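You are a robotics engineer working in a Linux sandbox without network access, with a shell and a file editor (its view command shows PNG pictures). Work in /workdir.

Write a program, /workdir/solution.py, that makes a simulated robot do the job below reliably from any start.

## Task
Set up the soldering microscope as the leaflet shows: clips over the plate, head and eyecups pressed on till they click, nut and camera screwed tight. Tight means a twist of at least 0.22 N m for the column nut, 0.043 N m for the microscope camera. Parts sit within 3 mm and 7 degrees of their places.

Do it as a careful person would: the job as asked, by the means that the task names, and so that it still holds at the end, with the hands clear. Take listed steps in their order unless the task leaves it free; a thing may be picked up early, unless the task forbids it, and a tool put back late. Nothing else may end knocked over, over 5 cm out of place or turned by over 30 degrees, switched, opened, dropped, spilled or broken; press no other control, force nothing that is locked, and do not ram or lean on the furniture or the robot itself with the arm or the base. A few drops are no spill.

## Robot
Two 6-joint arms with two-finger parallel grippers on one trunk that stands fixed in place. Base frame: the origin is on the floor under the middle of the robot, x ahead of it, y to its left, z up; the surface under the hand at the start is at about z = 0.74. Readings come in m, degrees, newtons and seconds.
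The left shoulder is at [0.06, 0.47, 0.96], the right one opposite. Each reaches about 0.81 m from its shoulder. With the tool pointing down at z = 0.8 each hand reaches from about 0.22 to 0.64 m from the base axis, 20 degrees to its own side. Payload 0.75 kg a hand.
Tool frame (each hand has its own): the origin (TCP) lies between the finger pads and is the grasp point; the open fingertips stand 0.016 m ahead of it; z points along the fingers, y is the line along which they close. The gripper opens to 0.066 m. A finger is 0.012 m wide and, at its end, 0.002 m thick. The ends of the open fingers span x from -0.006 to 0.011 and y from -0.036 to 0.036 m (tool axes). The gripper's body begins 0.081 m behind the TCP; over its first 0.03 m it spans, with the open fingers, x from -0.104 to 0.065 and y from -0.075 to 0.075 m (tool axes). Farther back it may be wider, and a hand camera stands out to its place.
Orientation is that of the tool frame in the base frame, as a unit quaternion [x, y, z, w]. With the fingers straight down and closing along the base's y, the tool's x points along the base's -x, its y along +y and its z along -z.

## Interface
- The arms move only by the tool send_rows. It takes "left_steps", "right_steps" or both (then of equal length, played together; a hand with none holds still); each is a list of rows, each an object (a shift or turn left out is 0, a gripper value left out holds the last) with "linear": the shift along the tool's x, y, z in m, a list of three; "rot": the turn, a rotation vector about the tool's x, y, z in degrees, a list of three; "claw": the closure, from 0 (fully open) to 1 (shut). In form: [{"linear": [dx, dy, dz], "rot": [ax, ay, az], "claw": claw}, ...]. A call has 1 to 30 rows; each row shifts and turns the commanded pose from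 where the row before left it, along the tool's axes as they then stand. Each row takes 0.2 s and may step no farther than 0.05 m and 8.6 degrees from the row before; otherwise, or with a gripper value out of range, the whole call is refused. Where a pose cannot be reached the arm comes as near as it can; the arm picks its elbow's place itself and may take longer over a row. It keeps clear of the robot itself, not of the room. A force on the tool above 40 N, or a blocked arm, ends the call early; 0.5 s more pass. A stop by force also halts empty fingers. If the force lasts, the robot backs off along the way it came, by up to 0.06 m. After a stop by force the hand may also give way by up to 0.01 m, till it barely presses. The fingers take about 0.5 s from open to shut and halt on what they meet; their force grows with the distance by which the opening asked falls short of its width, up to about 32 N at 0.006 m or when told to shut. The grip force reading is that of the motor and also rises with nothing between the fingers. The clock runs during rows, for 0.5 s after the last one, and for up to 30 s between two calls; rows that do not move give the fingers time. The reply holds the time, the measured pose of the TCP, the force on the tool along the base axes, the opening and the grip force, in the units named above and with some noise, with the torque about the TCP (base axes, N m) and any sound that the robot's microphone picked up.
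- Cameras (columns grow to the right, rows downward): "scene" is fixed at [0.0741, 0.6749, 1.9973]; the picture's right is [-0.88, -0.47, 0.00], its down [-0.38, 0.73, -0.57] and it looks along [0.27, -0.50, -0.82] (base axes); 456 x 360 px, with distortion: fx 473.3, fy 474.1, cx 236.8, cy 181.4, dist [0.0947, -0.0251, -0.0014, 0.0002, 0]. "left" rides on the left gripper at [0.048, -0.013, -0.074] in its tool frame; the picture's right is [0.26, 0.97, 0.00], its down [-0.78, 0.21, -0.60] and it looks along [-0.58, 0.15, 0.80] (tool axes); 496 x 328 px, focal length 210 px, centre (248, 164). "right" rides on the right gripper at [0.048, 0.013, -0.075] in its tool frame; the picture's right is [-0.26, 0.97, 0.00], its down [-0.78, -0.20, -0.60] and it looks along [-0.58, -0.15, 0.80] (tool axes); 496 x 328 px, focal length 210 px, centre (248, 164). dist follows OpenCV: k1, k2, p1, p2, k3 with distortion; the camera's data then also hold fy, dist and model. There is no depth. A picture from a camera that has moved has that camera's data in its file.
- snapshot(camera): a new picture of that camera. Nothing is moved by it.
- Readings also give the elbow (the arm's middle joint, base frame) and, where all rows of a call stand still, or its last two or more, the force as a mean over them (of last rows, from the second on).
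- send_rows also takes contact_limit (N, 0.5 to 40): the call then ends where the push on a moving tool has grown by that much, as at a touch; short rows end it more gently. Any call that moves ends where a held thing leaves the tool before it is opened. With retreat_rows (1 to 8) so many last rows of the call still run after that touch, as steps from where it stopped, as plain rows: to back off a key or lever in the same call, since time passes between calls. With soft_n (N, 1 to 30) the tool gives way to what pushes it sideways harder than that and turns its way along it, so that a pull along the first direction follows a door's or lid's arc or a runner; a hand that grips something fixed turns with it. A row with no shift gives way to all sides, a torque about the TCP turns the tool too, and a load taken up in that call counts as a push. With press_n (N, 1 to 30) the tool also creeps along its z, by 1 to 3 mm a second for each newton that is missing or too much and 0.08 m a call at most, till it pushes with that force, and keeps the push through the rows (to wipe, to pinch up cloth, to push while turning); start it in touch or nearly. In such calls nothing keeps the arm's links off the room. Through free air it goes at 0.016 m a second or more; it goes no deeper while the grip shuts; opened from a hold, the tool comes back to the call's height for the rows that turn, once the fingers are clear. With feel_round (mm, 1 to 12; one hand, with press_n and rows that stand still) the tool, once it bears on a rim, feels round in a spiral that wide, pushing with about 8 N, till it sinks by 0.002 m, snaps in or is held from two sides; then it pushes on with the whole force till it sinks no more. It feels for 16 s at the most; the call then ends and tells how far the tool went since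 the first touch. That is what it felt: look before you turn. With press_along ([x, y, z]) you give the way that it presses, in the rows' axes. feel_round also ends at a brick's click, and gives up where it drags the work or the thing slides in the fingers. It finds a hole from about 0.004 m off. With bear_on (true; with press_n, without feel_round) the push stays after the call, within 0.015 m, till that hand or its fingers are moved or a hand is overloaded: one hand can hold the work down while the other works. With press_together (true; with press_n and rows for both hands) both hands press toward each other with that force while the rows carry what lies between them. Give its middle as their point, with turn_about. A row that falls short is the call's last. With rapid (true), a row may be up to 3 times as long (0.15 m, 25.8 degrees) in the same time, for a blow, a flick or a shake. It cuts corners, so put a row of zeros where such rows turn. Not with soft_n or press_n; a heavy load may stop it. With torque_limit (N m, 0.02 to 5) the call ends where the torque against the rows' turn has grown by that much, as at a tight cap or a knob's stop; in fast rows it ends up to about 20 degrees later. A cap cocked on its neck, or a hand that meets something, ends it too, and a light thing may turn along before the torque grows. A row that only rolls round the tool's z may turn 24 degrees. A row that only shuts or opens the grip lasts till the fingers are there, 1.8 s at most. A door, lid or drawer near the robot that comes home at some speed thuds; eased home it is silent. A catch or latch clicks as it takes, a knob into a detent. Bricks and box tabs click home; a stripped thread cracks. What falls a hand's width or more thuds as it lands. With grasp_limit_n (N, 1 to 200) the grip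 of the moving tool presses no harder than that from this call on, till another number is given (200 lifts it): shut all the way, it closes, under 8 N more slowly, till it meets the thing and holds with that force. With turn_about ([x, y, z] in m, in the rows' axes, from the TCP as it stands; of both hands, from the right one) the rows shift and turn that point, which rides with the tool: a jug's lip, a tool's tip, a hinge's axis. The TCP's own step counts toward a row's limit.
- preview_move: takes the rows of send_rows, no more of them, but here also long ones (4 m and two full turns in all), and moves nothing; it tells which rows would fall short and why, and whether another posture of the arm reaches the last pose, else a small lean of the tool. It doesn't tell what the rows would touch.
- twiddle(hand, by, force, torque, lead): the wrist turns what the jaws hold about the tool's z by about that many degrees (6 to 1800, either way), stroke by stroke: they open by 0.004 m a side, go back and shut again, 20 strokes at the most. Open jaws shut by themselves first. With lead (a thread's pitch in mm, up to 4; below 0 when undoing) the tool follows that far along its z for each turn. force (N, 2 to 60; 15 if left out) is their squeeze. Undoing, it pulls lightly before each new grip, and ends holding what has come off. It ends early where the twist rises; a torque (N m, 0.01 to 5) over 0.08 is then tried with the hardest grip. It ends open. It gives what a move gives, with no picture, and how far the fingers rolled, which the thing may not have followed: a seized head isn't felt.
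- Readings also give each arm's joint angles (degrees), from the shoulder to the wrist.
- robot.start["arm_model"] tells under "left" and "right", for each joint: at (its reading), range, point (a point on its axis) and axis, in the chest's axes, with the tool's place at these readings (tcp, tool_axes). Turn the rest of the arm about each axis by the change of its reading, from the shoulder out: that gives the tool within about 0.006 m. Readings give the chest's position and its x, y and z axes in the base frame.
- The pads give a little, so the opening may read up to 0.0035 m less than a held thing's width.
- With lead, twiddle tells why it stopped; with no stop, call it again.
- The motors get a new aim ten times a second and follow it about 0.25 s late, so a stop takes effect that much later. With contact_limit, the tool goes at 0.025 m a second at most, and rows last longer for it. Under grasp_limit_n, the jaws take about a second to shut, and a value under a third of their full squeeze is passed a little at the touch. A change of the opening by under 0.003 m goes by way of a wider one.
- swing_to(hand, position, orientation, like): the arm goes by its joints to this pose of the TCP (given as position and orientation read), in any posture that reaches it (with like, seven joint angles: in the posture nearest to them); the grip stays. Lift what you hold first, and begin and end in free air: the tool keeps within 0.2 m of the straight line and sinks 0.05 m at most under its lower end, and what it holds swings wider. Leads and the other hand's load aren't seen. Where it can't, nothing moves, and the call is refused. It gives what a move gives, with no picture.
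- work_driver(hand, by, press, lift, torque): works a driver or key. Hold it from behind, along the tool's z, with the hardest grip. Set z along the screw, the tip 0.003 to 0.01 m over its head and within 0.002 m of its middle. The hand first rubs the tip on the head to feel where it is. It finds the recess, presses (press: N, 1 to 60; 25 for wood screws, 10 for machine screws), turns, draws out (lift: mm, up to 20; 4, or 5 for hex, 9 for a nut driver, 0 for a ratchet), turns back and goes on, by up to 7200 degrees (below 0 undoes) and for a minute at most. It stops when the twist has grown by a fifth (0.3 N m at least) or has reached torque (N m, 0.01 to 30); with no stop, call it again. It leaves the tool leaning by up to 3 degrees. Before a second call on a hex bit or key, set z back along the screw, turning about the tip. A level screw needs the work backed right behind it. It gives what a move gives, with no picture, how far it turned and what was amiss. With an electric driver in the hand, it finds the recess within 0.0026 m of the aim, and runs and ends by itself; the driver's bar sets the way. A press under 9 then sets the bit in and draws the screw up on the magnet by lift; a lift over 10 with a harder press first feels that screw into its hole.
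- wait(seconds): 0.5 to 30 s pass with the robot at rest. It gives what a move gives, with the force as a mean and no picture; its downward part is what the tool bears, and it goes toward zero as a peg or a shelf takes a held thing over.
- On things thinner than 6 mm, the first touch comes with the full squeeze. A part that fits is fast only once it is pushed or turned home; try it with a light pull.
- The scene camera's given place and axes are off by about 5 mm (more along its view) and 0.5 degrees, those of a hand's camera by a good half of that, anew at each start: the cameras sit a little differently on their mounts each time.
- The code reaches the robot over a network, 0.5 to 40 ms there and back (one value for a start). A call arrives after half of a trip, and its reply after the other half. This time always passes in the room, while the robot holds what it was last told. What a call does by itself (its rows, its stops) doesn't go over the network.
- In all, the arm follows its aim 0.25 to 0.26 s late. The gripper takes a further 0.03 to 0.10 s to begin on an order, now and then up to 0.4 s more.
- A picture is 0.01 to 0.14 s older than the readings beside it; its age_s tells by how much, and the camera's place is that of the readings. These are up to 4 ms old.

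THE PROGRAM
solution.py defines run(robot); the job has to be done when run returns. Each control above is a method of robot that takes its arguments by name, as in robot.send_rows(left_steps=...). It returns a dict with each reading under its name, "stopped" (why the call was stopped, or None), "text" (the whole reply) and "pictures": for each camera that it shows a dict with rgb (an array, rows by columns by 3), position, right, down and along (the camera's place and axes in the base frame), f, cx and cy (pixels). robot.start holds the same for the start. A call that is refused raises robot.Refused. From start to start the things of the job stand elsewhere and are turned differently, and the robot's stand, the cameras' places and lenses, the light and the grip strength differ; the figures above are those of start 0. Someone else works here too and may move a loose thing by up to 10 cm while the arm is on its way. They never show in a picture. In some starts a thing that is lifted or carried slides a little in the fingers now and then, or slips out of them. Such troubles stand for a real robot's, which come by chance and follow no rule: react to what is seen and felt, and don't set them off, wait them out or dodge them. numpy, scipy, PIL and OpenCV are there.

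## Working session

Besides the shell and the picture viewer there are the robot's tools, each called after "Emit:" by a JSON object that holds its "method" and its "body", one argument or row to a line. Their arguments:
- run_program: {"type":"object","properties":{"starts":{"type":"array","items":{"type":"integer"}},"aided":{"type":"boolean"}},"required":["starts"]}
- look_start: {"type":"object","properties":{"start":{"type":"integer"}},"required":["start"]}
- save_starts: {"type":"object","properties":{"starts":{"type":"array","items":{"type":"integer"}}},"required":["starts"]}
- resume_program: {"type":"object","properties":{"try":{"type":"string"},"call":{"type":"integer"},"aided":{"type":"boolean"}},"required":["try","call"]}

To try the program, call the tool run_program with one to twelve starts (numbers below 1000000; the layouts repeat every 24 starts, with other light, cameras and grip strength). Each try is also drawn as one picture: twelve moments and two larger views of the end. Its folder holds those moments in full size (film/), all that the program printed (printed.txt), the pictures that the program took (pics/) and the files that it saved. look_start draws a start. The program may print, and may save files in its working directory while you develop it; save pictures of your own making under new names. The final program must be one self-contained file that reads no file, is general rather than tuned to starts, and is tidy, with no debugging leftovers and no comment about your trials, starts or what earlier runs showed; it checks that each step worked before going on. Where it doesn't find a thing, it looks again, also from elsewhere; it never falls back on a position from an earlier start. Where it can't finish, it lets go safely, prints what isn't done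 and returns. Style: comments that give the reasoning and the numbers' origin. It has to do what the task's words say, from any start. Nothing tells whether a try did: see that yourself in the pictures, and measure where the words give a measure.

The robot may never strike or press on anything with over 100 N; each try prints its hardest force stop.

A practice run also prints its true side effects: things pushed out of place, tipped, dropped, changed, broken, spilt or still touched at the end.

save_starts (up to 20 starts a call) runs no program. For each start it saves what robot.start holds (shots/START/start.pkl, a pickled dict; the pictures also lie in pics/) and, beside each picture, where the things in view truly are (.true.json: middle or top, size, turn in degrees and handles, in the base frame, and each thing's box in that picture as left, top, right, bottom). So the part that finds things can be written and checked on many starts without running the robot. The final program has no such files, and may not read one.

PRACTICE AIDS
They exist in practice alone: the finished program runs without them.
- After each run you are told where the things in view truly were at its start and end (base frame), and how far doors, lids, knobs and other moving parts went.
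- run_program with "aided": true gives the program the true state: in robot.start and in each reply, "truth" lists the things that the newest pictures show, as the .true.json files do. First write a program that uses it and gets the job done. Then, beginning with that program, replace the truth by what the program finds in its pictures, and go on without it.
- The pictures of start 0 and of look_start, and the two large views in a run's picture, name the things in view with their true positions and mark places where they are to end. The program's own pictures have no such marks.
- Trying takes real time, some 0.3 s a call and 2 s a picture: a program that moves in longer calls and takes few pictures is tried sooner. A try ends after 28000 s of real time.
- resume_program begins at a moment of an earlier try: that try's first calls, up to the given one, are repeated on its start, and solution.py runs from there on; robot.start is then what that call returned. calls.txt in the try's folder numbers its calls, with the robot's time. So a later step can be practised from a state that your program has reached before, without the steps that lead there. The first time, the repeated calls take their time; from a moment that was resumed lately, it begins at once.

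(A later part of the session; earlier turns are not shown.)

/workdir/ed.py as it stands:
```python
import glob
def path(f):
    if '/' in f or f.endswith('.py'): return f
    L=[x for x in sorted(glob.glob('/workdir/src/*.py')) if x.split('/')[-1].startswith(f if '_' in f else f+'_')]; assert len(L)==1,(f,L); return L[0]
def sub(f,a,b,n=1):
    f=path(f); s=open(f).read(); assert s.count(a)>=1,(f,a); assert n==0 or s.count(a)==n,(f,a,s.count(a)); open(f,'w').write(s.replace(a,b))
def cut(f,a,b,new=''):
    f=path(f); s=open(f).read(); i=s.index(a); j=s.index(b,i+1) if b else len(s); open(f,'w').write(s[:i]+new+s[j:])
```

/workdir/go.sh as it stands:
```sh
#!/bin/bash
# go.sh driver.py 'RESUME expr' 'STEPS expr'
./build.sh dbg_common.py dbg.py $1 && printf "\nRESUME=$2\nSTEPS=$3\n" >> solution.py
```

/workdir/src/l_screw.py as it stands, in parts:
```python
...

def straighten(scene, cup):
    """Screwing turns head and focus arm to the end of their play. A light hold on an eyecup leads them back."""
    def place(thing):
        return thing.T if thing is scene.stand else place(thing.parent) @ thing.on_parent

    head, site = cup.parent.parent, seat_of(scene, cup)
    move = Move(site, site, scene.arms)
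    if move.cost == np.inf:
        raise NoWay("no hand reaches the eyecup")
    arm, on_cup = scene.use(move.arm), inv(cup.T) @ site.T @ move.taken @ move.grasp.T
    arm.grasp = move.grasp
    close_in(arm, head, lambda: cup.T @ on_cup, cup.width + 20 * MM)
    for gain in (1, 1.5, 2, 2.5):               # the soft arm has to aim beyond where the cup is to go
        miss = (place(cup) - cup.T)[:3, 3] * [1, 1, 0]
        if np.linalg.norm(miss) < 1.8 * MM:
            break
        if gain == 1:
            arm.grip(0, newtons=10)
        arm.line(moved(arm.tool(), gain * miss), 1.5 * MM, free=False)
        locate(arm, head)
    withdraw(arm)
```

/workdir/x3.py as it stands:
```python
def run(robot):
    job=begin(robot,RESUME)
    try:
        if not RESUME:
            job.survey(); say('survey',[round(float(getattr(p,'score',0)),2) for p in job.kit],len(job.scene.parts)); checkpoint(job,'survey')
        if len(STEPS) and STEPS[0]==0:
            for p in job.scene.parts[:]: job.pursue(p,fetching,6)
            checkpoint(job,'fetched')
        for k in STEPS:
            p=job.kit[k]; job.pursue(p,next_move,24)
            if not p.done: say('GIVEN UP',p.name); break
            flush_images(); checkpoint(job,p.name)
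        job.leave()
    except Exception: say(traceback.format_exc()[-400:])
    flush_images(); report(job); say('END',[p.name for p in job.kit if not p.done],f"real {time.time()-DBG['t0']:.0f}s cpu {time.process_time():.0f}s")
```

```bash
cd /workdir; cat > e.py <<'EOF'
from ed import *
cut('l_sc','\n\ndef straighten',None,'')
EOF
python e.py; tail -5 src/l_screw.py; ./go.sh x3.py None 'range(16)'
```

```text
        raise NoWay(f"no hand can turn the {part.name}")
    scene.use(screwing.arm)
    screwing.work()
    part.settle()
    part.done = True
2875 solution.py
```

Emit:
{"method": "run_program", "body": {
  "starts": [26,28,31,33,40,70,32,34,39,41,44,45],
  "aided": true
}}

```text
start 26: the program ran to its end; ended at 4814 s after 2408 calls; force stops 0; side effects: none; picture: runs/057_start26/film.png
truly, at the start (base frame, m): stage plate middle [0.272, 0.191, 0.753], turned -163.0 degrees; stage clip middle [0.479, 0.425, 0.745], turned 23.0 degrees; stage clip middle [0.379, 0.424, 0.745], turned 15.0 degrees; long spacer middle [0.475, 0.167, 0.785], turned 89.0 degrees; focus arm middle [0.444, 0.236, 0.773], turned -90.0 degrees; red collar middle [0.349, 0.156, 0.754], turned 117.0 degrees; ring light middle [0.278, 0.38, 0.762], turned 48.0 degrees; zoom body middle [0.572, -0.162, 0.785], turned 101.0 degrees; eyepiece middle [0.313, -0.155, 0.773], turned -11.0 degrees; eyepiece middle [0.582, -0.043, 0.765], turned -94.0 degrees; camera adapter middle [0.324, -0.314, 0.776], turned 87.0 degrees; column nut middle [0.586, 0.072, 0.748], turned -174.0 degrees; microscope head middle [0.56, -0.278, 0.781], turned -5.0 degrees; eyecup middle [0.439, -0.199, 0.756], turned 82.0 degrees; eyecup middle [0.391, -0.292, 0.756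], turned -162.0 degrees; microscope camera middle [0.451, -0.376, 0.769], turned -10.0 degrees
truly, at the end (base frame, m): stage plate middle [0.352, 0.0, 0.773], turned -86.0 degrees; stage clip middle [0.37, 0.037, 0.78], turned -30.0 degrees; stage clip middle [0.366, 0.032, 0.78], turned 71.0 degrees; long spacer middle [0.475, 0.167, 0.785], turned 89.0 degrees; focus arm middle [0.444, 0.236, 0.773], turned -90.0 degrees; red collar middle [0.349, 0.156, 0.754], turned 117.0 degrees; ring light middle [0.278, 0.38, 0.762], turned 48.0 degrees; zoom body middle [0.572, -0.162, 0.785], turned 101.0 degrees; eyepiece middle [0.313, -0.155, 0.773], turned -11.0 degrees; eyepiece middle [0.582, -0.043, 0.765], turned -94.0 degrees; camera adapter middle [0.324, -0.314, 0.776], turned 87.0 degrees; column nut middle [0.586, 0.072, 0.748], turned -174.0 degrees; microscope head middle [0.634, -0.334, 0.776], turned -23.0 degrees; eyecup middle [0.439, -0.199, 0.756], turned 82.0 degrees; eyecup middle [0.391, -0.292, 0.756], turned -162.0 degrees; microscope camera middle [0.451, -0.376, 0.769], turned -10.0 degrees
[86] survey [1.14, 0.87, 0.88, 1.16, 0.93, 0.98, 1.0, 1.0, 0.99, 0.68, 0.97, 0.93, 1.02, 1.07, 0.9, 1.02] 16
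[101] Trying again: the left arm was stopped: stopped in row 11 (left hand): the held thing left the tool; the commanded pose is now the measured one.
[192] Trying again: as it is held, the stage clip cannot be put there.
[195] Trying again: as it is held, the stage clip cannot be put there.
[267] Trying again: the stage clip is not where it was.
[322] Trying again: the stage clip is not in its place.
[362] Trying again: the stage clip is not in its place.
[399] Trying again: the stage clip is not in its place.
[425] Trying again: the stage clip lies otherwise than it seemed to.
[436] Trying again: the fingers missed the stage clip.
[449] Trying again: the fingers missed the stage clip.
[523] Trying again: the stage clip is not where it was.
[607] Trying again: the stage clip is nowhere to be seen.
[684] Trying again: the stage clip is nowhere to be seen.
[775] Trying again: the stage clip is nowhere to be seen.
[852] Trying again: the stage clip is nowhere to be seen.
[930] Trying again: the stage clip is nowhere to be seen.
[1021] Trying again: the stage clip is nowhere to be seen.
[1098] Trying again: the stage clip is nowhere to be seen.
[1175] Trying again: the stage clip is nowhere to be seen.
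[1266] Trying again: the stage clip is nowhere to be seen.
[1343] Trying again: the stage clip is nowhere to be seen.
[1420] Trying again: the stage clip is nowhere to be seen.
[1511] Trying again: the stage clip is nowhere to be seen.
[1588] Trying again: the stage clip is nowhere to be seen.
[1665] Trying again: the stage clip is nowhere to be seen.
[1756] Trying again: the stage clip is nowhere to be seen.
[1833] Trying again: the stage clip is nowhere to be seen.
[1915] Trying again: the stage clip is nowhere to be seen.
[2006] Trying again: the stage clip is nowhere to be seen.
[2083] Trying again: the stage clip is nowhere to be seen.
[2161] Trying again: the stage clip is nowhere to be seen.
[2252] Trying again: the stage clip is nowhere to be seen.
[2329] Trying again: the stage clip is nowhere to be seen.
[2406] Trying again: the stage clip is nowhere to be seen.
[2406] GIVEN UP stage clip
[2408] END ['stage clip', 'long spacer', 'focus arm', 'red collar', 'column nut', 'ring light', 'zoom body', 'microscope head', 'eyepiece', 'eyepiece', 'eyecup', 'eyecup', 'camera adapter', 'microscope camera'] real 3499s cpu 1399s

start 28: the program ran to its end; ended at 1886 s after 1273 calls; force stops 3, the hardest at 42 N; side effects: none; picture: runs/057_start28/film.png
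truly, at the start (base frame, m): stage plate middle [0.279, 0.387, 0.752], turned 43.0 degrees; stage clip middle [0.268, 0.168, 0.753], turned -15.0 degrees; stage clip middle [0.381, 0.129, 0.753], turned 30.0 degrees; long spacer middle [0.58, 0.046, 0.777], turned -122.0 degrees; focus arm middle [0.444, 0.236, 0.773], turned -90.0 degrees; red collar middle [0.25, -0.08, 0.754], turned -7.0 degrees; ring light middle [0.388, 0.318, 0.762], turned 5.0 degrees; zoom body middle [0.47, -0.225, 0.793], turned -49.0 degrees; eyepiece middle [0.387, -0.125, 0.773], turned -165.0 degrees; eyepiece middle [0.508, -0.368, 0.773], turned 32.0 degrees; camera adapter middle [0.65, -0.042, 0.768], turned 120.0 degrees; column nut middle [0.468, 0.419, 0.748], turned -165.0 degrees; microscope head middle [0.275, -0.363, 0.784], turned 178.0 degrees; eyecup middle [0.553, -0.028, 0.752], turned 170.0 degrees; eyecup middle [0.37, -0.24, 0.756], turned -93.0 degrees; microscope camera middle [0.396, -0.427, 0.76], turned 84.0 degrees
truly, at the end (base frame, m): stage plate middle [0.352, 0.002, 0.773], turned -110.0 degrees; stage clip middle [0.369, 0.036, 0.776], turned -27.0 degrees; stage clip middle [0.369, -0.032, 0.776], turned -154.0 degrees; long spacer middle [0.457, 0.002, 0.819], turned -90.0 degrees; focus arm middle [0.399, 0.003, 0.882], turned -91.0 degrees; red collar middle [0.457, 0.002, 0.913], turned 179.0 degrees; ring light middle [0.352, 0.004, 0.865], turned 18.0 degrees; zoom body middle [0.358, 0.004, 0.891], turned -92.0 degrees; eyepiece middle [0.316, -0.026, 0.996], turned -78.0 degrees; eyepiece middle [0.319, 0.036, 0.996], turned 104.0 degrees; camera adapter middle [0.362, 0.003, 0.994], turned 93.0 degrees; column nut middle [0.457,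 0.002, 0.927], turned -136.0 degrees; microscope head middle [0.343, 0.004, 0.964], turned -93.0 degrees; eyecup middle [0.303, -0.025, 1.019], turned -101.0 degrees; eyecup middle [0.306, 0.037, 1.019], turned -156.0 degrees; microscope camera middle [0.362, 0.003, 1.038], turned 0.0 degrees
[87] survey [1.23, 0.96, 0.93, 1.13, 0.98, 1.02, 0.97, 1.05, 0.85, 0.89, 0.95, 0.99, 1.08, 0.98, 0.98, 0.88] 16
[147] Trying again: the left arm was stopped: stopped in row 3 (left hand): the force on the tool passed its limit at 42 N (the readings are from after the stop); the commanded pose is now the measured one.
[155] Trying again: the stage clip is not where it was.
[188] Trying again: the fingers do not get round the stage clip.
[310] Trying again: the stage clip is not in its place.
[318] Trying again: the stage clip lies otherwise than it seemed to.
[361] Trying again: the fingers missed the stage clip.
[375] Trying again: the fingers missed the stage clip.
[386] Trying again: the stage clip lies otherwise than it seemed to.
[427] Trying again: the left arm was stopped: stopped in row 4 (left hand): the force on the tool passed its limit at 40 N (the readings are from after the stop); the commanded pose is now the measured one.
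[441] Trying again: the fingers do not get round the stage clip.
[442] Trying again: the left arm was stopped: stopped in row 1 (left hand): the force on the tool passed its limit at 40 N (the readings are from after the stop); the commanded pose is now the measured one.
[903] Trying again: the ring light is not where it was.
[1273] END [] real 1604s cpu 213s

start 31: the program ran to its end; ended at 1732 s after 1200 calls; force stops 2, the hardest at 42 N; side effects: none; picture: runs/057_start31/film.png
truly, at the start (base frame, m): stage plate middle [0.352, 0.211, 0.753], turned -90.0 degrees; stage clip middle [0.493, 0.195, 0.753], turned -65.0 degrees; stage clip middle [0.497, 0.434, 0.747], turned -132.0 degrees; long spacer middle [0.555, 0.163, 0.785], turned -171.0 degrees; focus arm middle [0.494, 0.286, 0.773], turned -90.0 degrees; red collar middle [0.417, 0.204, 0.754], turned -71.0 degrees; ring light middle [0.371, 0.413, 0.762], turned -83.0 degrees; zoom body middle [0.475, -0.113, 0.793], turned -58.0 degrees; eyepiece middle [0.306, -0.09, 0.773], turned 86.0 degrees; eyepiece middle [0.363, -0.17, 0.773], turned 54.0 degrees; camera adapter middle [0.301, -0.245, 0.776], turned -157.0 degrees; column nut middle [0.483, 0.384, 0.756], turned -90.0 degrees; microscope head middle [0.604, -0.249, 0.78], turned 67.0 degrees; eyecup middle [0.634, -0.122, 0.748], turned 150.0 degrees; eyecup middle [0.442, -0.219, 0.756], turned -36.0 degrees; microscope camera middle [0.449, -0.299, 0.769], turned -1.0 degrees
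truly, at the end (base frame, m): stage plate middle [0.403, 0.051, 0.773], turned -90.0 degrees; stage clip middle [0.419, 0.085, 0.776], turned -27.0 degrees; long spacer middle [0.508, 0.05, 0.819], turned 180.0 degrees; focus arm middle [0.45, 0.051, 0.882], turned -91.0 degrees; red collar middle [0.508, 0.051, 0.913], turned 89.0 degrees; ring light middle [0.402, 0.051, 0.865], turned -122.0 degrees; zoom body middle [0.408, 0.051, 0.891], turned -91.0 degrees; eyepiece middle [0.367, 0.02, 0.996], turned 87.0 degrees; eyepiece middle [0.367, 0.082, 0.996], turned 158.0 degrees; camera adapter middle [0.412, 0.052, 0.994], turned -5.0 degrees; column nut middle [0.508, 0.051, 0.927], turned 152.0 degrees; microscope head middle [0.393, 0.052, 0.964], turned -90.0 degrees; eyecup middle [0.354, 0.021, 1.019], turned -105.0 degrees; eyecup middle [0.354, 0.083, 1.019], turned -8.0 degrees; microscope camera middle [0.412, 0.052, 1.038], turned 5.0 degrees
[90] survey [1.13, 1.01, 0.83, 1.13, 1.02, 0.98, 0.94, 1.01, 0.88, 1.0, 1.03, 0.89, 1.06, 1.01, 0.85, 1.07] 16
[125] Trying again: the stage clip is not where it was.
[198] Trying again: the left arm was stopped: stopped in row 16 (left hand): the force on the tool passed its limit at 42 N (the readings are from after the stop); the commanded pose is now the measured one.
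[202] Trying again: as it is held, the stage clip cannot be put there.
[261] Trying again: the left arm was stopped: stopped in row 11 (left hand): the force on the tool passed its limit at 40 N (the readings are from after the stop); the commanded pose is now the measured one.
[263] Trying again: as it is held, the stage clip cannot be put there.
[336] Trying again: the left arm was stopped: stopped in row 14 (left hand): the held thing left the tool; the commanded pose is now the measured one.
[367] Trying again: there is no room for the fingers beside the stage clip.
[402] Trying again: the stage clip is not where it was.
[1200] END [] real 1591s cpu 163s

start 33: the program ran to its end; ended at 1446 s after 1018 calls; force stops 0; side effects: none; picture: runs/057_start33/film.png
truly, at the start (base frame, m): stage plate middle [0.32, 0.216, 0.753], turned 93.0 degrees; stage clip middle [0.261, 0.13, 0.753], turned -94.0 degrees; stage clip middle [0.515, 0.468, 0.745], turned 95.0 degrees; long spacer middle [0.468, 0.17, 0.785], turned 166.0 degrees; focus arm middle [0.444, 0.286, 0.773], turned -90.0 degrees; red collar middle [0.4, 0.187, 0.754], turned -154.0 degrees; ring light middle [0.303, 0.49, 0.754], turned -147.0 degrees; zoom body middle [0.605, 0.014, 0.785], turned -46.0 degrees; eyepiece middle [0.523, -0.307, 0.773], turned 89.0 degrees; eyepiece middle [0.45, -0.328, 0.773], turned 166.0 degrees; camera adapter middle [0.432, -0.085, 0.776], turned 168.0 degrees; column nut middle [0.493, 0.41, 0.756], turned -116.0 degrees; microscope head middle [0.649, -0.214, 0.776], turned -162.0 degrees; eyecup middle [0.483, -0.148, 0.756], turned -118.0 degrees; eyecup middle [0.641, -0.076, 0.748], turned -69.0 degrees; microscope camera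 middle [0.469, -0.238, 0.769], turned 2.0 degrees
truly, at the end (base frame, m): long spacer middle [0.461, 0.047, 0.819], turned -91.0 degrees; focus arm middle [0.403, 0.048, 0.882], turned -91.0 degrees; red collar middle [0.461, 0.047, 0.913], turned -1.0 degrees; zoom body middle [0.361, 0.048, 0.891], turned -91.0 degrees; eyepiece middle [0.319, 0.018, 0.996], turned -175.0 degrees; eyepiece middle [0.321, 0.08, 0.996], turned -129.0 degrees; camera adapter middle [0.365, 0.048, 0.994], turned 11.0 degrees; column nut middle [0.46, 0.047, 0.927], turned 118.0 degrees; microscope head middle [0.345, 0.048, 0.964], turned -92.0 degrees; eyecup middle [0.308, 0.08, 1.019], turned -110.0 degrees; eyecup middle [0.306, 0.018, 1.019], turned 37.0 degrees; microscope camera middle [0.365, 0.048, 1.038], turned -170.0 degrees
[86] survey [1.14, 0.75, 0.77, 1.1, 0.89, 0.95, 0.95, 0.88, 0.96, 1.01, 0.99, 0.96, 0.99, 0.87, 0.85, 1.0] 16
[284] Trying again: the focus arm is not where it was.
[770] Trying again: the right arm does not reach that far.
[773] Trying again: as it is held, the eyecup cannot be put there.
[1018] END [] real 1379s cpu 133s

start 40: the program ran to its end; ended at 1391 s after 941 calls; force stops 0; side effects: none; picture: runs/057_start40/film.png
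truly, at the start (base frame, m): stage plate middle [0.265, 0.019, 0.753], turned 118.0 degrees; stage clip middle [0.512, 0.238, 0.745], turned -104.0 degrees; stage clip middle [0.278, 0.118, 0.753], turned 126.0 degrees; long spacer middle [0.599, -0.175, 0.757], turned 81.0 degrees; focus arm middle [0.444, 0.036, 0.773], turned -90.0 degrees; red collar middle [0.543, -0.232, 0.752], turned 175.0 degrees; ring light middle [0.44, 0.243, 0.754], turned 179.0 degrees; zoom body middle [0.449, -0.056, 0.793], turned 44.0 degrees; eyepiece middle [0.41, -0.321, 0.773], turned -73.0 degrees; eyepiece middle [0.354, -0.463, 0.773], turned 74.0 degrees; camera adapter middle [0.267, -0.554, 0.776], turned 48.0 degrees; column nut middle [0.438, 0.111, 0.756], turned -150.0 degrees; microscope head middle [0.422, -0.573, 0.784], turned 4.0 degrees; eyecup middle [0.596, -0.401, 0.748], turned 137.0 degrees; eyecup middle [0.409, -0.45, 0.756], turned -2.0 degrees; microscope camera middle [0.577, -0.56, 0.761], turned 22.0 degrees
truly, at the end (base frame, m): stage plate middle [0.352, -0.199, 0.773], turned 82.0 degrees; stage clip middle [0.368, -0.164, 0.776], turned -30.0 degrees; stage clip middle [0.368, -0.233, 0.776], turned -152.0 degrees; long spacer middle [0.457, -0.199, 0.819], turned 0.0 degrees; focus arm middle [0.399, -0.199, 0.882], turned -90.0 degrees; red collar middle [0.457, -0.199, 0.913], turned 180.0 degrees; ring light middle [0.351, -0.198, 0.865], turned 59.0 degrees; zoom body middle [0.357, -0.198, 0.891], turned -92.0 degrees; eyepiece middle [0.317, -0.166, 0.996], turned 138.0 degrees; camera adapter middle [0.361, -0.198, 0.994], turned -175.0 degrees; column nut middle [0.456, -0.199, 0.927], turned 123.0 degrees; microscope head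 middle [0.342, -0.198, 0.964], turned -91.0 degrees; eyecup middle [0.303, -0.228, 1.019], turned 164.0 degrees; eyecup middle [0.304, -0.166, 1.019], turned 49.0 degrees; microscope camera middle [0.361, -0.198, 1.038], turned 122.0 degrees; folded teal t-shirt middle [0.422, 0.581, 0.769], turned -89.0 degrees
[86] survey [1.0, 0.81, 0.84, 1.1, 0.89, 0.99, 1.02, 0.96, 0.82, 0.92, 0.9, 0.94, 1.04, 0.95, 0.96, 0.98] 16
[122] Trying again: the fingers do not get round the stage clip.
[302] Trying again: the fingers do not get round the focus arm.
[941] END [] real 1397s cpu 134s

start 70: the program ran to its end; ended at 1890 s after 1263 calls; force stops 0; side effects: none; picture: runs/057_start70/film.png
truly, at the start (base frame, m): stage plate middle [0.448, 0.19, 0.753], turned -103.0 degrees; stage clip middle [0.322, 0.386, 0.753], turned 58.0 degrees; stage clip middle [0.274, 0.188, 0.753], turned -88.0 degrees; long spacer middle [0.519, 0.064, 0.777], turned 129.0 degrees; focus arm middle [0.394, 0.286, 0.773], turned -90.0 degrees; red collar middle [0.387, 0.367, 0.754], turned 62.0 degrees; ring light middle [0.367, 0.484, 0.754], turned -118.0 degrees; zoom body middle [0.252, -0.303, 0.793], turned -3.0 degrees; eyepiece middle [0.584, -0.028, 0.765], turned -120.0 degrees; eyepiece middle [0.346, -0.273, 0.773], turned -157.0 degrees; camera adapter middle [0.237, -0.229, 0.776], turned -90.0 degrees; column nut middle [0.343, 0.2, 0.756], turned 7.0 degrees; microscope head middle [0.571, -0.178, 0.776], turned 94.0 degrees; eyecup middle [0.319, -0.067, 0.756], turned -150.0 degrees; eyecup middle [0.422, -0.317, 0.756], turned 172.0 degrees; microscope camera middle [0.287, -0.167, 0.769], turned -93.0 degrees
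truly, at the end (base frame, m): stage plate middle [0.303, 0.052, 0.773], turned -130.0 degrees; stage clip middle [0.32, 0.086, 0.776], turned -27.0 degrees; long spacer middle [0.408, 0.051, 0.819], turned 90.0 degrees; focus arm middle [0.35, 0.052, 0.882], turned -91.0 degrees; red collar middle [0.408, 0.051, 0.913], turned -1.0 degrees; ring light middle [0.303, 0.054, 0.865], turned 179.0 degrees; zoom body middle [0.309, 0.054, 0.891], turned -94.0 degrees; eyepiece middle [0.267, 0.025, 0.996], turned -25.0 degrees; eyepiece middle [0.27, 0.087, 0.996], turned -59.0 degrees; camera adapter middle [0.313, 0.054, 0.994], turned -49.0 degrees; column nut middle [0.408, 0.051, 0.927], turned -141.0 degrees; microscope head middle [0.294, 0.055, 0.964], turned -93.0 degrees; eyecup middle [0.257, 0.088, 1.019], turned -110.0 degrees; eyecup middle [0.254, 0.026, 1.019], turned -140.0 degrees; microscope camera middle [0.313, 0.054, 1.038], turned -127.0 degrees
[112] survey [1.1, 0.8, 0.81, 0.99, 0.94, 1.0, 0.99, 0.85, 0.73, 1.0, 0.97, 0.93, 1.06, 1.02, 0.76, 0.98] 16
[630] Trying again: the zoom body sticks.
[654] Trying again: the zoom body sticks.
[803] Trying again: the right arm was stopped: stopped in row 8 (right hand): the held thing left the tool; the commanded pose is now the measured one.
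[1025] Trying again: the microscope camera does not go in.
[1058] Trying again: the microscope camera does not go in.
[1263] END [] real 1843s cpu 209s

start 32: the program ran to its end; ended at 1156 s after 605 calls; force stops 0; side effects: none; picture: runs/057_start32/film.png
truly, at the start (base frame, m): stage plate middle [0.236, 0.276, 0.753], turned 178.0 degrees; stage clip middle [0.446, 0.538, 0.75], turned -89.0 degrees; stage clip middle [0.371, 0.58, 0.745], turned 115.0 degrees; long spacer middle [0.51, 0.125, 0.777], turned -152.0 degrees; focus arm middle [0.394, 0.386, 0.773], turned -90.0 degrees; red collar middle [0.525, 0.006, 0.746], turned -173.0 degrees; ring light middle [0.239, 0.416, 0.762], turned -130.0 degrees; zoom body middle [0.324, -0.171, 0.793], turned 91.0 degrees; eyepiece middle [0.214, -0.018, 0.773], turned 132.0 degrees; eyepiece middle [0.249, -0.25, 0.765], turned -177.0 degrees; camera adapter middle [0.263, -0.098, 0.776], turned 118.0 degrees; column nut middle [0.259, 0.518, 0.756], turned 24.0 degrees; microscope head middle [0.372, -0.086, 0.784], turned 172.0 degrees; eyecup middle [0.357, 0.269, 0.756], turned 141.0 degrees; eyecup middle [0.234, -0.18, 0.756], turned 157.0 degrees; microscope camera middle [0.459, -0.225, 0.769], turned 49.0 degrees
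truly, at the end (base frame, m): stage plate middle [0.303, 0.151, 0.773], turned -70.0 degrees; stage clip middle [0.316, 0.216, 0.774], turned -142.0 degrees; stage clip middle [0.504, 0.269, 0.756], turned 83.0 degrees; long spacer middle [0.51, 0.125, 0.777], turned -152.0 degrees; focus arm middle [0.394, 0.386, 0.773], turned -90.0 degrees; red collar middle [0.525, 0.006, 0.746], turned -173.0 degrees; ring light middle [0.239, 0.416, 0.762], turned -130.0 degrees; zoom body middle [0.324, -0.171, 0.793], turned 91.0 degrees; eyepiece middle [0.214, -0.018, 0.773], turned 132.0 degrees; eyepiece middle [0.249, -0.25, 0.765], turned -177.0 degrees; camera adapter middle [0.263, -0.098, 0.776], turned 118.0 degrees; column nut middle [0.259, 0.518, 0.756], turned 24.0 degrees; microscope head middle [0.372, -0.086, 0.784], turned 172.0 degrees; eyecup middle [0.357, 0.269, 0.756], turned 141.0 degrees; eyecup middle [0.234, -0.18, 0.756], turned 157.0 degrees; microscope camera middle [0.459, -0.225, 0.769], turned 49.0 degrees
[85] survey [1.05, 0.68, 0.78, 1.0, 0.95, 0.94, 0.87, 0.86, 0.83, 0.7, 0.91, 0.84, 0.91, 0.98, 0.84, 0.96] 16
[115] Trying again: the stage clip is not where it was.
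[202] Trying again: the stage clip is not where it was.
[303] Trying again: the stage clip is nowhere to be seen.
[409] Trying again: the stage clip is not where it was.
[431] Trying again: no hand can take the stage clip where it lies.
[431] Trying again: no hand can take the stage clip where it lies.
[462] Trying again: no hand can take the stage clip where it lies.
[462] Trying again: no hand can take the stage clip where it lies.
[462] Trying again: no hand can take the stage clip where it lies.
[518] Trying again: the stage clip is not where it was.
[541] Trying again: no hand can take the stage clip where it lies.
[541] Trying again: no hand can take the stage clip where it lies.
[572] Trying again: no hand can take the stage clip where it lies.
[572] Trying again: no hand can take the stage clip where it lies.
[572] Trying again: no hand can take the stage clip where it lies.
[603] GIVEN UP stage clip
[605] END ['stage clip', 'stage clip', 'long spacer', 'focus arm', 'red collar', 'column nut', 'ring light', 'zoom body', 'microscope head', 'eyepiece', 'eyepiece', 'eyecup', 'eyecup', 'camera adapter', 'microscope camera'] real 1080s cpu 227s

start 34: the program ran to its end; ended at 1620 s after 1091 calls; force stops 0; side effects: none; picture: runs/057_start34/film.png
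truly, at the start (base frame, m): stage plate middle [0.265, -0.037, 0.753], turned -173.0 degrees; stage clip middle [0.29, 0.065, 0.753], turned -2.0 degrees; stage clip middle [0.485, -0.072, 0.753], turned 154.0 degrees; long spacer middle [0.378, 0.258, 0.777], turned 98.0 degrees; focus arm middle [0.444, 0.036, 0.773], turned -90.0 degrees; red collar middle [0.275, 0.221, 0.746], turned 173.0 degrees; ring light middle [0.387, -0.057, 0.762], turned 144.0 degrees; zoom body middle [0.326, -0.428, 0.793], turned -62.0 degrees; eyepiece middle [0.274, -0.546, 0.773], turned 25.0 degrees; eyepiece middle [0.551, -0.197, 0.765], turned 157.0 degrees; camera adapter middle [0.561, -0.495, 0.768], turned -162.0 degrees; column nut middle [0.488, 0.149, 0.756], turned -176.0 degrees; microscope head middle [0.382, -0.591, 0.782], turned 94.0 degrees; eyecup middle [0.604, -0.353, 0.748], turned -12.0 degrees; microscope camera middle [0.484, -0.473, 0.769], turned 153.0 degrees; microscope stand middle [0.392, -0.199, 0.84], turned -90.0 degrees
truly, at the end (base frame, m): stage plate middle [0.353, -0.198, 0.773], turned 165.0 degrees; stage clip middle [0.369, -0.232, 0.776], turned -154.0 degrees; stage clip middle [0.369, -0.164, 0.776], turned -27.0 degrees; long spacer middle [0.457, -0.198, 0.819], turned 0.0 degrees; focus arm middle [0.399, -0.198, 0.882], turned -91.0 degrees; red collar middle [0.457, -0.198, 0.913], turned -1.0 degrees; ring light middle [0.352, -0.196, 0.865], turned 125.0 degrees; zoom body middle [0.358, -0.196, 0.891], turned -93.0 degrees; eyepiece middle [0.319, -0.163, 0.996], turned 111.0 degrees; eyepiece middle [0.316, -0.225, 0.996], turned -119.0 degrees; camera adapter middle [0.362, -0.197, 0.994], turned -43.0 degrees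; column nut middle [0.457, -0.198, 0.927], turned 0.0 degrees; microscope head middle [0.343, -0.196, 0.964], turned -93.0 degrees; eyecup middle [0.306, -0.163, 1.019], turned 95.0 degrees; eyecup middle [0.303, -0.224, 1.019], turned -139.0 degrees; microscope camera middle [0.362, -0.197, 1.038], turned -61.0 degrees
[105] survey [1.08, 0.79, 0.8, 0.95, 0.56, 0.9, 0.66, 1.0, 0.75, 0.9, 0.98, 0.88, 0.9, 0.94, 0.87, 0.96] 15
[1091] END [] real 1556s cpu 174s

start 39: the program ran to its end; ended at 1800 s after 1232 calls; force stops 0; side effects: none; picture: runs/057_start39/film.png
truly, at the start (base frame, m): stage plate middle [0.321, 0.501, 0.75], turned -20.0 degrees; stage clip middle [0.488, 0.255, 0.753], turned 125.0 degrees; stage clip middle [0.231, 0.424, 0.745], turned 94.0 degrees; long spacer middle [0.325, 0.29, 0.785], turned -123.0 degrees; focus arm middle [0.444, 0.336, 0.773], turned -90.0 degrees; red collar middle [0.429, 0.254, 0.754], turned -42.0 degrees; ring light middle [0.402, 0.426, 0.762], turned -90.0 degrees; zoom body middle [0.615, -0.059, 0.766], turned -71.0 degrees; eyepiece middle [0.314, -0.065, 0.773], turned 12.0 degrees; eyepiece middle [0.318, -0.39, 0.755], turned 155.0 degrees; camera adapter middle [0.486, -0.183, 0.776], turned 146.0 degrees; column nut middle [0.492, 0.436, 0.756], turned -90.0 degrees; microscope head middle [0.607, -0.126, 0.776], turned -154.0 degrees; eyecup middle [0.243, 0.067, 0.755], turned 97.0 degrees; eyecup middle [0.566, 0.137, 0.748], turned -55.0 degrees; microscope camera middle [0.473, -0.275, 0.769], turned -139.0 degrees
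truly, at the end (base frame, m): stage plate middle [0.354, 0.102, 0.773], turned -101.0 degrees; stage clip middle [0.37, 0.068, 0.776], turned -155.0 degrees; stage clip middle [0.362, 0.14, 0.778], turned 60.0 degrees; long spacer middle [0.458, 0.101, 0.819], turned -91.0 degrees; focus arm middle [0.4, 0.103, 0.882], turned -91.0 degrees; red collar middle [0.458, 0.101, 0.913], turned -1.0 degrees; ring light middle [0.353, 0.105, 0.865], turned -123.0 degrees; zoom body middle [0.359, 0.105, 0.891], turned -94.0 degrees; eyepiece middle [0.319, 0.137, 0.996], turned -77.0 degrees; eyepiece middle [0.318, 0.075, 0.996], turned -104.0 degrees; camera adapter middle [0.363, 0.105, 0.994], turned -67.0 degrees; column nut middle [0.458, 0.101, 0.927], turned 63.0 degrees; microscope head middle [0.344, 0.105, 0.964], turned -91.0 degrees; eyecup middle [0.306, 0.137, 1.019], turned 108.0 degrees; eyecup middle [0.305, 0.075, 1.019], turned -158.0 degrees; microscope camera middle [0.363, 0.105, 1.038], turned 22.0 degrees
[86] survey [1.14, 0.89, 0.81, 0.91, 0.83, 0.86, 0.72, 0.89, 0.89, 0.86, 0.9, 0.8, 1.03, 0.85, 0.81, 0.85] 16
[170] Trying again: the stage clip is not where it was.
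[241] Trying again: the fingers do not get round the stage clip.
[281] Trying again: the stage clip sticks.
[300] Trying again: the stage clip is not in its place.
[334] Trying again: the stage clip is not where it was.
[804] Trying again: the zoom body sticks.
[828] Trying again: the zoom body sticks.
[1232] END [] real 1687s cpu 176s

start 41: the program ran to its end; ended at 1776 s after 1227 calls; force stops 0; side effects: none; picture: runs/057_start41/film.png
truly, at the start (base frame, m): stage plate middle [0.267, 0.151, 0.753], turned -168.0 degrees; stage clip middle [0.351, 0.302, 0.753], turned -89.0 degrees; stage clip middle [0.363, 0.116, 0.753], turned -32.0 degrees; long spacer middle [0.303, 0.445, 0.757], turned 38.0 degrees; focus arm middle [0.444, 0.236, 0.773], turned -90.0 degrees; red collar middle [0.427, -0.133, 0.754], turned 39.0 degrees; ring light middle [0.472, 0.348, 0.762], turned 160.0 degrees; zoom body middle [0.628, -0.149, 0.764], turned -90.0 degrees; eyepiece middle [0.311, -0.293, 0.773], turned -51.0 degrees; eyepiece middle [0.458, -0.195, 0.773], turned -132.0 degrees; camera adapter middle [0.262, -0.198, 0.776], turned -7.0 degrees; column nut middle [0.381, 0.459, 0.748], turned -31.0 degrees; microscope head middle [0.493, -0.341, 0.784], turned 149.0 degrees; eyecup middle [0.546, 0.023, 0.753], turned -147.0 degrees; eyecup middle [0.364, -0.354, 0.756], turned 73.0 degrees; microscope camera middle [0.358, -0.162, 0.769], turned -17.0 degrees
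truly, at the end (base frame, m): stage clip middle [0.37, -0.03, 0.776], turned -153.0 degrees; long spacer middle [0.458, 0.004, 0.819], turned 179.0 degrees; focus arm middle [0.4, 0.005, 0.882], turned -91.0 degrees; red collar middle [0.458, 0.004, 0.913], turned -1.0 degrees; ring light middle [0.353, 0.007, 0.865], turned 119.0 degrees; zoom body middle [0.359, 0.007, 0.891], turned -93.0 degrees; eyepiece middle [0.32, 0.039, 0.996], turned -76.0 degrees; eyepiece middle [0.318, -0.023, 0.996], turned -62.0 degrees; camera adapter middle [0.364, 0.007, 0.994], turned 152.0 degrees; column nut middle [0.458, 0.004, 0.927], turned 4.0 degrees; microscope head middle [0.344, 0.007, 0.964], turned -92.0 degrees; eyecup middle [0.307, 0.039, 1.019], turned 115.0 degrees; eyecup middle [0.305, -0.022, 1.019], turned 106.0 degrees; microscope camera middle [0.363, 0.007, 1.038], turned -99.0 degrees; folded teal t-shirt middle [0.422, 0.781, 0.769], turned -89.0 degrees
[86] survey [1.16, 0.9, 0.93, 1.04, 0.98, 1.02, 0.99, 0.94, 0.98, 0.91, 0.94, 0.97, 0.99, 1.05, 0.98, 1.08] 16
[145] Trying again: the fingers do not get round the stage clip.
[654] Trying again: the zoom body is not in its place.
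[685] Trying again: the zoom body sticks.
[709] Trying again: the zoom body sticks.
[784] Trying again: the zoom body sticks.
[808] Trying again: the zoom body sticks.
[841] Trying again: the zoom body does not go in.
[1227] END [] real 1745s cpu 157s

start 44: the program ran to its end; ended at 343 s after 211 calls; force stops 0; side effects: mi clip0 is still touched; picture: runs/057_start44/film.png
truly, at the start (base frame, m): stage plate middle [0.291, -0.054, 0.753], turned 110.0 degrees; stage clip middle [0.527, 0.143, 0.753], turned -87.0 degrees; stage clip middle [0.353, 0.02, 0.753], turned -45.0 degrees; long spacer middle [0.509, -0.311, 0.785], turned 3.0 degrees; focus arm middle [0.46, 0.031, 0.773], turned 100.0 degrees; red collar middle [0.322, -0.322, 0.754], turned 72.0 degrees; ring light middle [0.313, 0.19, 0.76], turned 113.0 degrees; zoom body middle [0.579, -0.187, 0.785], turned -178.0 degrees; eyepiece middle [0.331, -0.692, 0.755], turned -1.0 degrees; eyepiece middle [0.323, -0.384, 0.773], turned -87.0 degrees; camera adapter middle [0.531, -0.572, 0.776], turned 35.0 degrees; column nut middle [0.456, 0.185, 0.755], turned 29.0 degrees; microscope head middle [0.686, -0.363, 0.776], turned 168.0 degrees; eyecup middle [0.499, -0.088, 0.756], turned -178.0 degrees; eyecup middle [0.343, -0.441, 0.756], turned -38.0 degrees; microscope camera middle [0.386, -0.347, 0.769], turned -150.0 degrees
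truly, at the end (base frame, m): stage plate middle [0.352, -0.199, 0.773], turned 90.0 degrees; stage clip middle [0.535, 0.14, 0.824], turned 174.0 degrees; stage clip middle [0.37, -0.166, 0.776], turned -25.0 degrees; long spacer middle [0.509, -0.311, 0.785], turned 3.0 degrees; focus arm middle [0.46, 0.031, 0.773], turned 100.0 degrees; red collar middle [0.322, -0.322, 0.754], turned 72.0 degrees; ring light middle [0.313, 0.19, 0.76], turned 113.0 degrees; zoom body middle [0.579, -0.187, 0.785], turned -178.0 degrees; eyepiece middle [0.331, -0.692, 0.755], turned -1.0 degrees; eyepiece middle [0.323, -0.384, 0.773], turned -87.0 degrees; camera adapter middle [0.531, -0.572, 0.776], turned 35.0 degrees; column nut middle [0.456, 0.185, 0.755], turned 29.0 degrees; microscope head middle [0.686, -0.363, 0.776], turned 168.0 degrees; eyecup middle [0.499, -0.088, 0.756], turned -178.0 degrees; eyecup middle [0.343, -0.441, 0.756], turned -38.0 degrees; microscope camera middle [0.386, -0.347, 0.769], turned -150.0 degrees
[87] survey [1.01, 0.8, 0.81, 1.01, 0.82, 0.95, 0.87, 0.87, 0.92, 0.99, 0.91, 0.9, 0.9, 0.96, 0.93, 0.98] 16
[156] Trying again: as it is held, the stage clip cannot be put there.
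[159] Trying again: as it is held, the stage clip cannot be put there.
[161] Trying again: as it is held, the stage clip cannot be put there.
[163] Trying again: as it is held, the stage clip cannot be put there.
[165] Trying again: as it is held, the stage clip cannot be put there.
[167] Trying again: as it is held, the stage clip cannot be put there.
[169] Trying again: as it is held, the stage clip cannot be put there.
[171] Trying again: as it is held, the stage clip cannot be put there.
[173] Trying again: as it is held, the stage clip cannot be put there.
[175] Trying again: as it is held, the stage clip cannot be put there.
[177] Trying again: as it is held, the stage clip cannot be put there.
[179] Trying again: as it is held, the stage clip cannot be put there.
[181] Trying again: as it is held, the stage clip cannot be put there.
[183] Trying again: as it is held, the stage clip cannot be put there.
[185] Trying again: as it is held, the stage clip cannot be put there.
[187] Trying again: as it is held, the stage clip cannot be put there.
[189] Trying again: as it is held, the stage clip cannot be put there.
[191] Trying again: as it is held, the stage clip cannot be put there.
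[193] Trying again: as it is held, the stage clip cannot be put there.
[195] Trying again: as it is held, the stage clip cannot be put there.
[197] Trying again: as it is held, the stage clip cannot be put there.
[199] Trying again: as it is held, the stage clip cannot be put there.
[201] Trying again: as it is held, the stage clip cannot be put there.
[203] Trying again: as it is held, the stage clip cannot be put there.
[203] GIVEN UP stage clip
[205] While leaving: as it is held, the stage clip cannot be put there.
[207] While leaving: as it is held, the stage clip cannot be put there.
[209] While leaving: as it is held, the stage clip cannot be put there.
[211] While leaving: as it is held, the stage clip cannot be put there.
[211] END ['stage clip', 'long spacer', 'focus arm', 'red collar', 'column nut', 'ring light', 'zoom body', 'microscope head', 'eyepiece', 'eyepiece', 'eyecup', 'eyecup', 'camera adapter', 'microscope camera'] real 476s cpu 75s

start 45: the program ran to its end; ended at 1502 s after 1018 calls; force stops 0; side effects: none; picture: runs/057_start45/film.png
truly, at the start (base frame, m): stage plate middle [0.271, 0.173, 0.753], turned -123.0 degrees; stage clip middle [0.38, 0.428, 0.745], turned 129.0 degrees; stage clip middle [0.34, 0.346, 0.753], turned -174.0 degrees; long spacer middle [0.441, 0.306, 0.785], turned 88.0 degrees; focus arm middle [0.444, 0.236, 0.773], turned -90.0 degrees; red collar middle [0.362, 0.12, 0.754], turned 84.0 degrees; ring light middle [0.501, 0.404, 0.759], turned 5.0 degrees; zoom body middle [0.579, -0.038, 0.785], turned 63.0 degrees; eyepiece middle [0.394, -0.205, 0.773], turned 71.0 degrees; eyepiece middle [0.317, -0.453, 0.765], turned -30.0 degrees; camera adapter middle [0.312, -0.267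, 0.776], turned -132.0 degrees; column nut middle [0.492, 0.336, 0.756], turned -90.0 degrees; microscope head middle [0.394, -0.4, 0.781], turned 94.0 degrees; eyecup middle [0.589, 0.046, 0.748], turned -127.0 degrees; eyecup middle [0.497, -0.384, 0.754], turned -78.0 degrees; microscope camera middle [0.607, -0.118, 0.761], turned -96.0 degrees
truly, at the end (base frame, m): stage plate middle [0.353, 0.001, 0.773], turned 12.0 degrees; focus arm middle [0.4, 0.001, 0.882], turned -91.0 degrees; red collar middle [0.458, 0.0, 0.913], turned 89.0 degrees; ring light middle [0.352, 0.002, 0.865], turned -51.0 degrees; zoom body middle [0.358, 0.002, 0.891], turned -92.0 degrees; eyepiece middle [0.318, 0.033, 0.996], turned 124.0 degrees; eyepiece middle [0.318, -0.03, 0.996], turned -4.0 degrees; camera adapter middle [0.363, 0.002, 0.994], turned 151.0 degrees; column nut middle [0.458, 0.001, 0.927], turned 69.0 degrees; microscope head middle [0.343, 0.002, 0.964], turned -89.0 degrees; eyecup middle [0.305, -0.03, 1.019], turned 147.0 degrees; eyecup middle [0.304, 0.033, 1.019], turned 55.0 degrees; microscope camera middle [0.363, 0.002, 1.038], turned -177.0 degrees
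[86] survey [1.13, 0.92, 0.93, 1.1, 0.92, 1.05, 1.01, 0.95, 1.0, 1.02, 0.95, 0.83, 1.01, 0.96, 0.91, 0.89] 16
[97] Trying again: the fingers missed the stage plate.
[104] Trying again: the stage plate is not where it was.
[135] Trying again: the fingers missed the stage plate.
[1018] END [] real 1365s cpu 124s
```

```bash
cd /workdir; ls; ls runs | tail -30; wc -l src/*; cat lg.sh go.sh res.sh build.sh
```

```text
__pycache__
an.py
ba0.py
ba1.py
ba2.py
ba_state0.pkl
ba_state1.pkl
ba_state2.pkl
ba_state3.pkl
build.sh
cams.pkl
chk_kin.py
crop.py
crops.py
dbg.py
dbg_common.py
dims.json
e.py
e1.py
e2.py
e3.py
e4.py
e5.py
e6.py
ed.py
geo.py
go.sh
lg.sh
lib.py
lib0.py
lib1.py
loadsv.py
off.py
old
pics
plot.py
rect.py
res.sh
rs.py
runs
shapes_t.py
shots
solution.py
src
start0
sv
t1.py
t10.py
t11.py
t12.py
t13.py
t14.py
t15.py
t16.py
t17.py
t18.py
t19.py
t2.py
t20.py
t21.py
t22.py
t23.py
t24.py
t25.py
t26.py
t27.py
t28.py
t29.py
t29b.py
t3.py
t30.py
t31.py
t32.py
t33.py
t34.py
t35.py
t36.py
t37.py
t38.py
t39.py
t4.py
t40.py
t41.py
t42.py
t43.py
t44.py
t45.py
t46.py
t47.py
t48.py
t49.py
t5.py
t50.py
t51.py
t52.py
t53.py
t54.py
t55.py
t56.py
t57.py
t6.py
t7.py
t8.py
t9.py
tr.py
v
view.py
views.py
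vo.py
x1.py
x2.py
x3.py
x4.py
x5.py
x6.py
052_start23
052_start3
052_start4
052_start9
053_start11
053_start14
053_start5
053_start6
054_start24
054_start27
054_start29
054_start37
054_start42
054_start43
054_start46
054_start47
055_start29
056_start47
057_start26
057_start28
057_start31
057_start32
057_start33
057_start34
057_start39
057_start40
057_start41
057_start44
057_start45
057_start70
   110 src/a_geom.py
    89 src/b_kin.py
   166 src/c_mesh.py
    90 src/d_shapes.py
   136 src/da_kit.py
   282 src/e_vision.py
    71 src/f_scene.py
   397 src/g_arm.py
   192 src/h_survey.py
   278 src/i_find.py
   208 src/j_plan.py
   375 src/k_skills.py
   121 src/l_screw.py
   189 src/m_job.py
  2704 total
#!/bin/bash
# lg.sh RUN FROM [TO]
awk -v a=$2 -v b=${3:-99999} '{n=substr($1,2)+0} /^\[/{p=(n>=a&&n<=b)} p' runs/$1/log.txt | grep -v "off seat" | sed -e 's/look local \[[^]]*\]/look/' -e 's/  */ /g' -e 's/\[ /[/g' -e 's/ \]/]/g' | grep -v "${X:- line\|mass}" | cut -c1-${W:-200}
#!/bin/bash
# go.sh driver.py 'RESUME expr' 'STEPS expr'
./build.sh dbg_common.py dbg.py $1 && printf "\nRESUME=$2\nSTEPS=$3\n" >> solution.py
#!/bin/bash
# res.sh driver try call steps
./go.sh $1 "'/workdir/runs/$2/ck_$3.pkl'" "$4"
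#!/bin/bash
# build.sh [extra files]: solution = src + extras
cat src/*.py > solution.py
for f in "$@"; do echo >> solution.py; cat $f >> solution.py; done
python -m py_compile solution.py && wc -l solution.py
```

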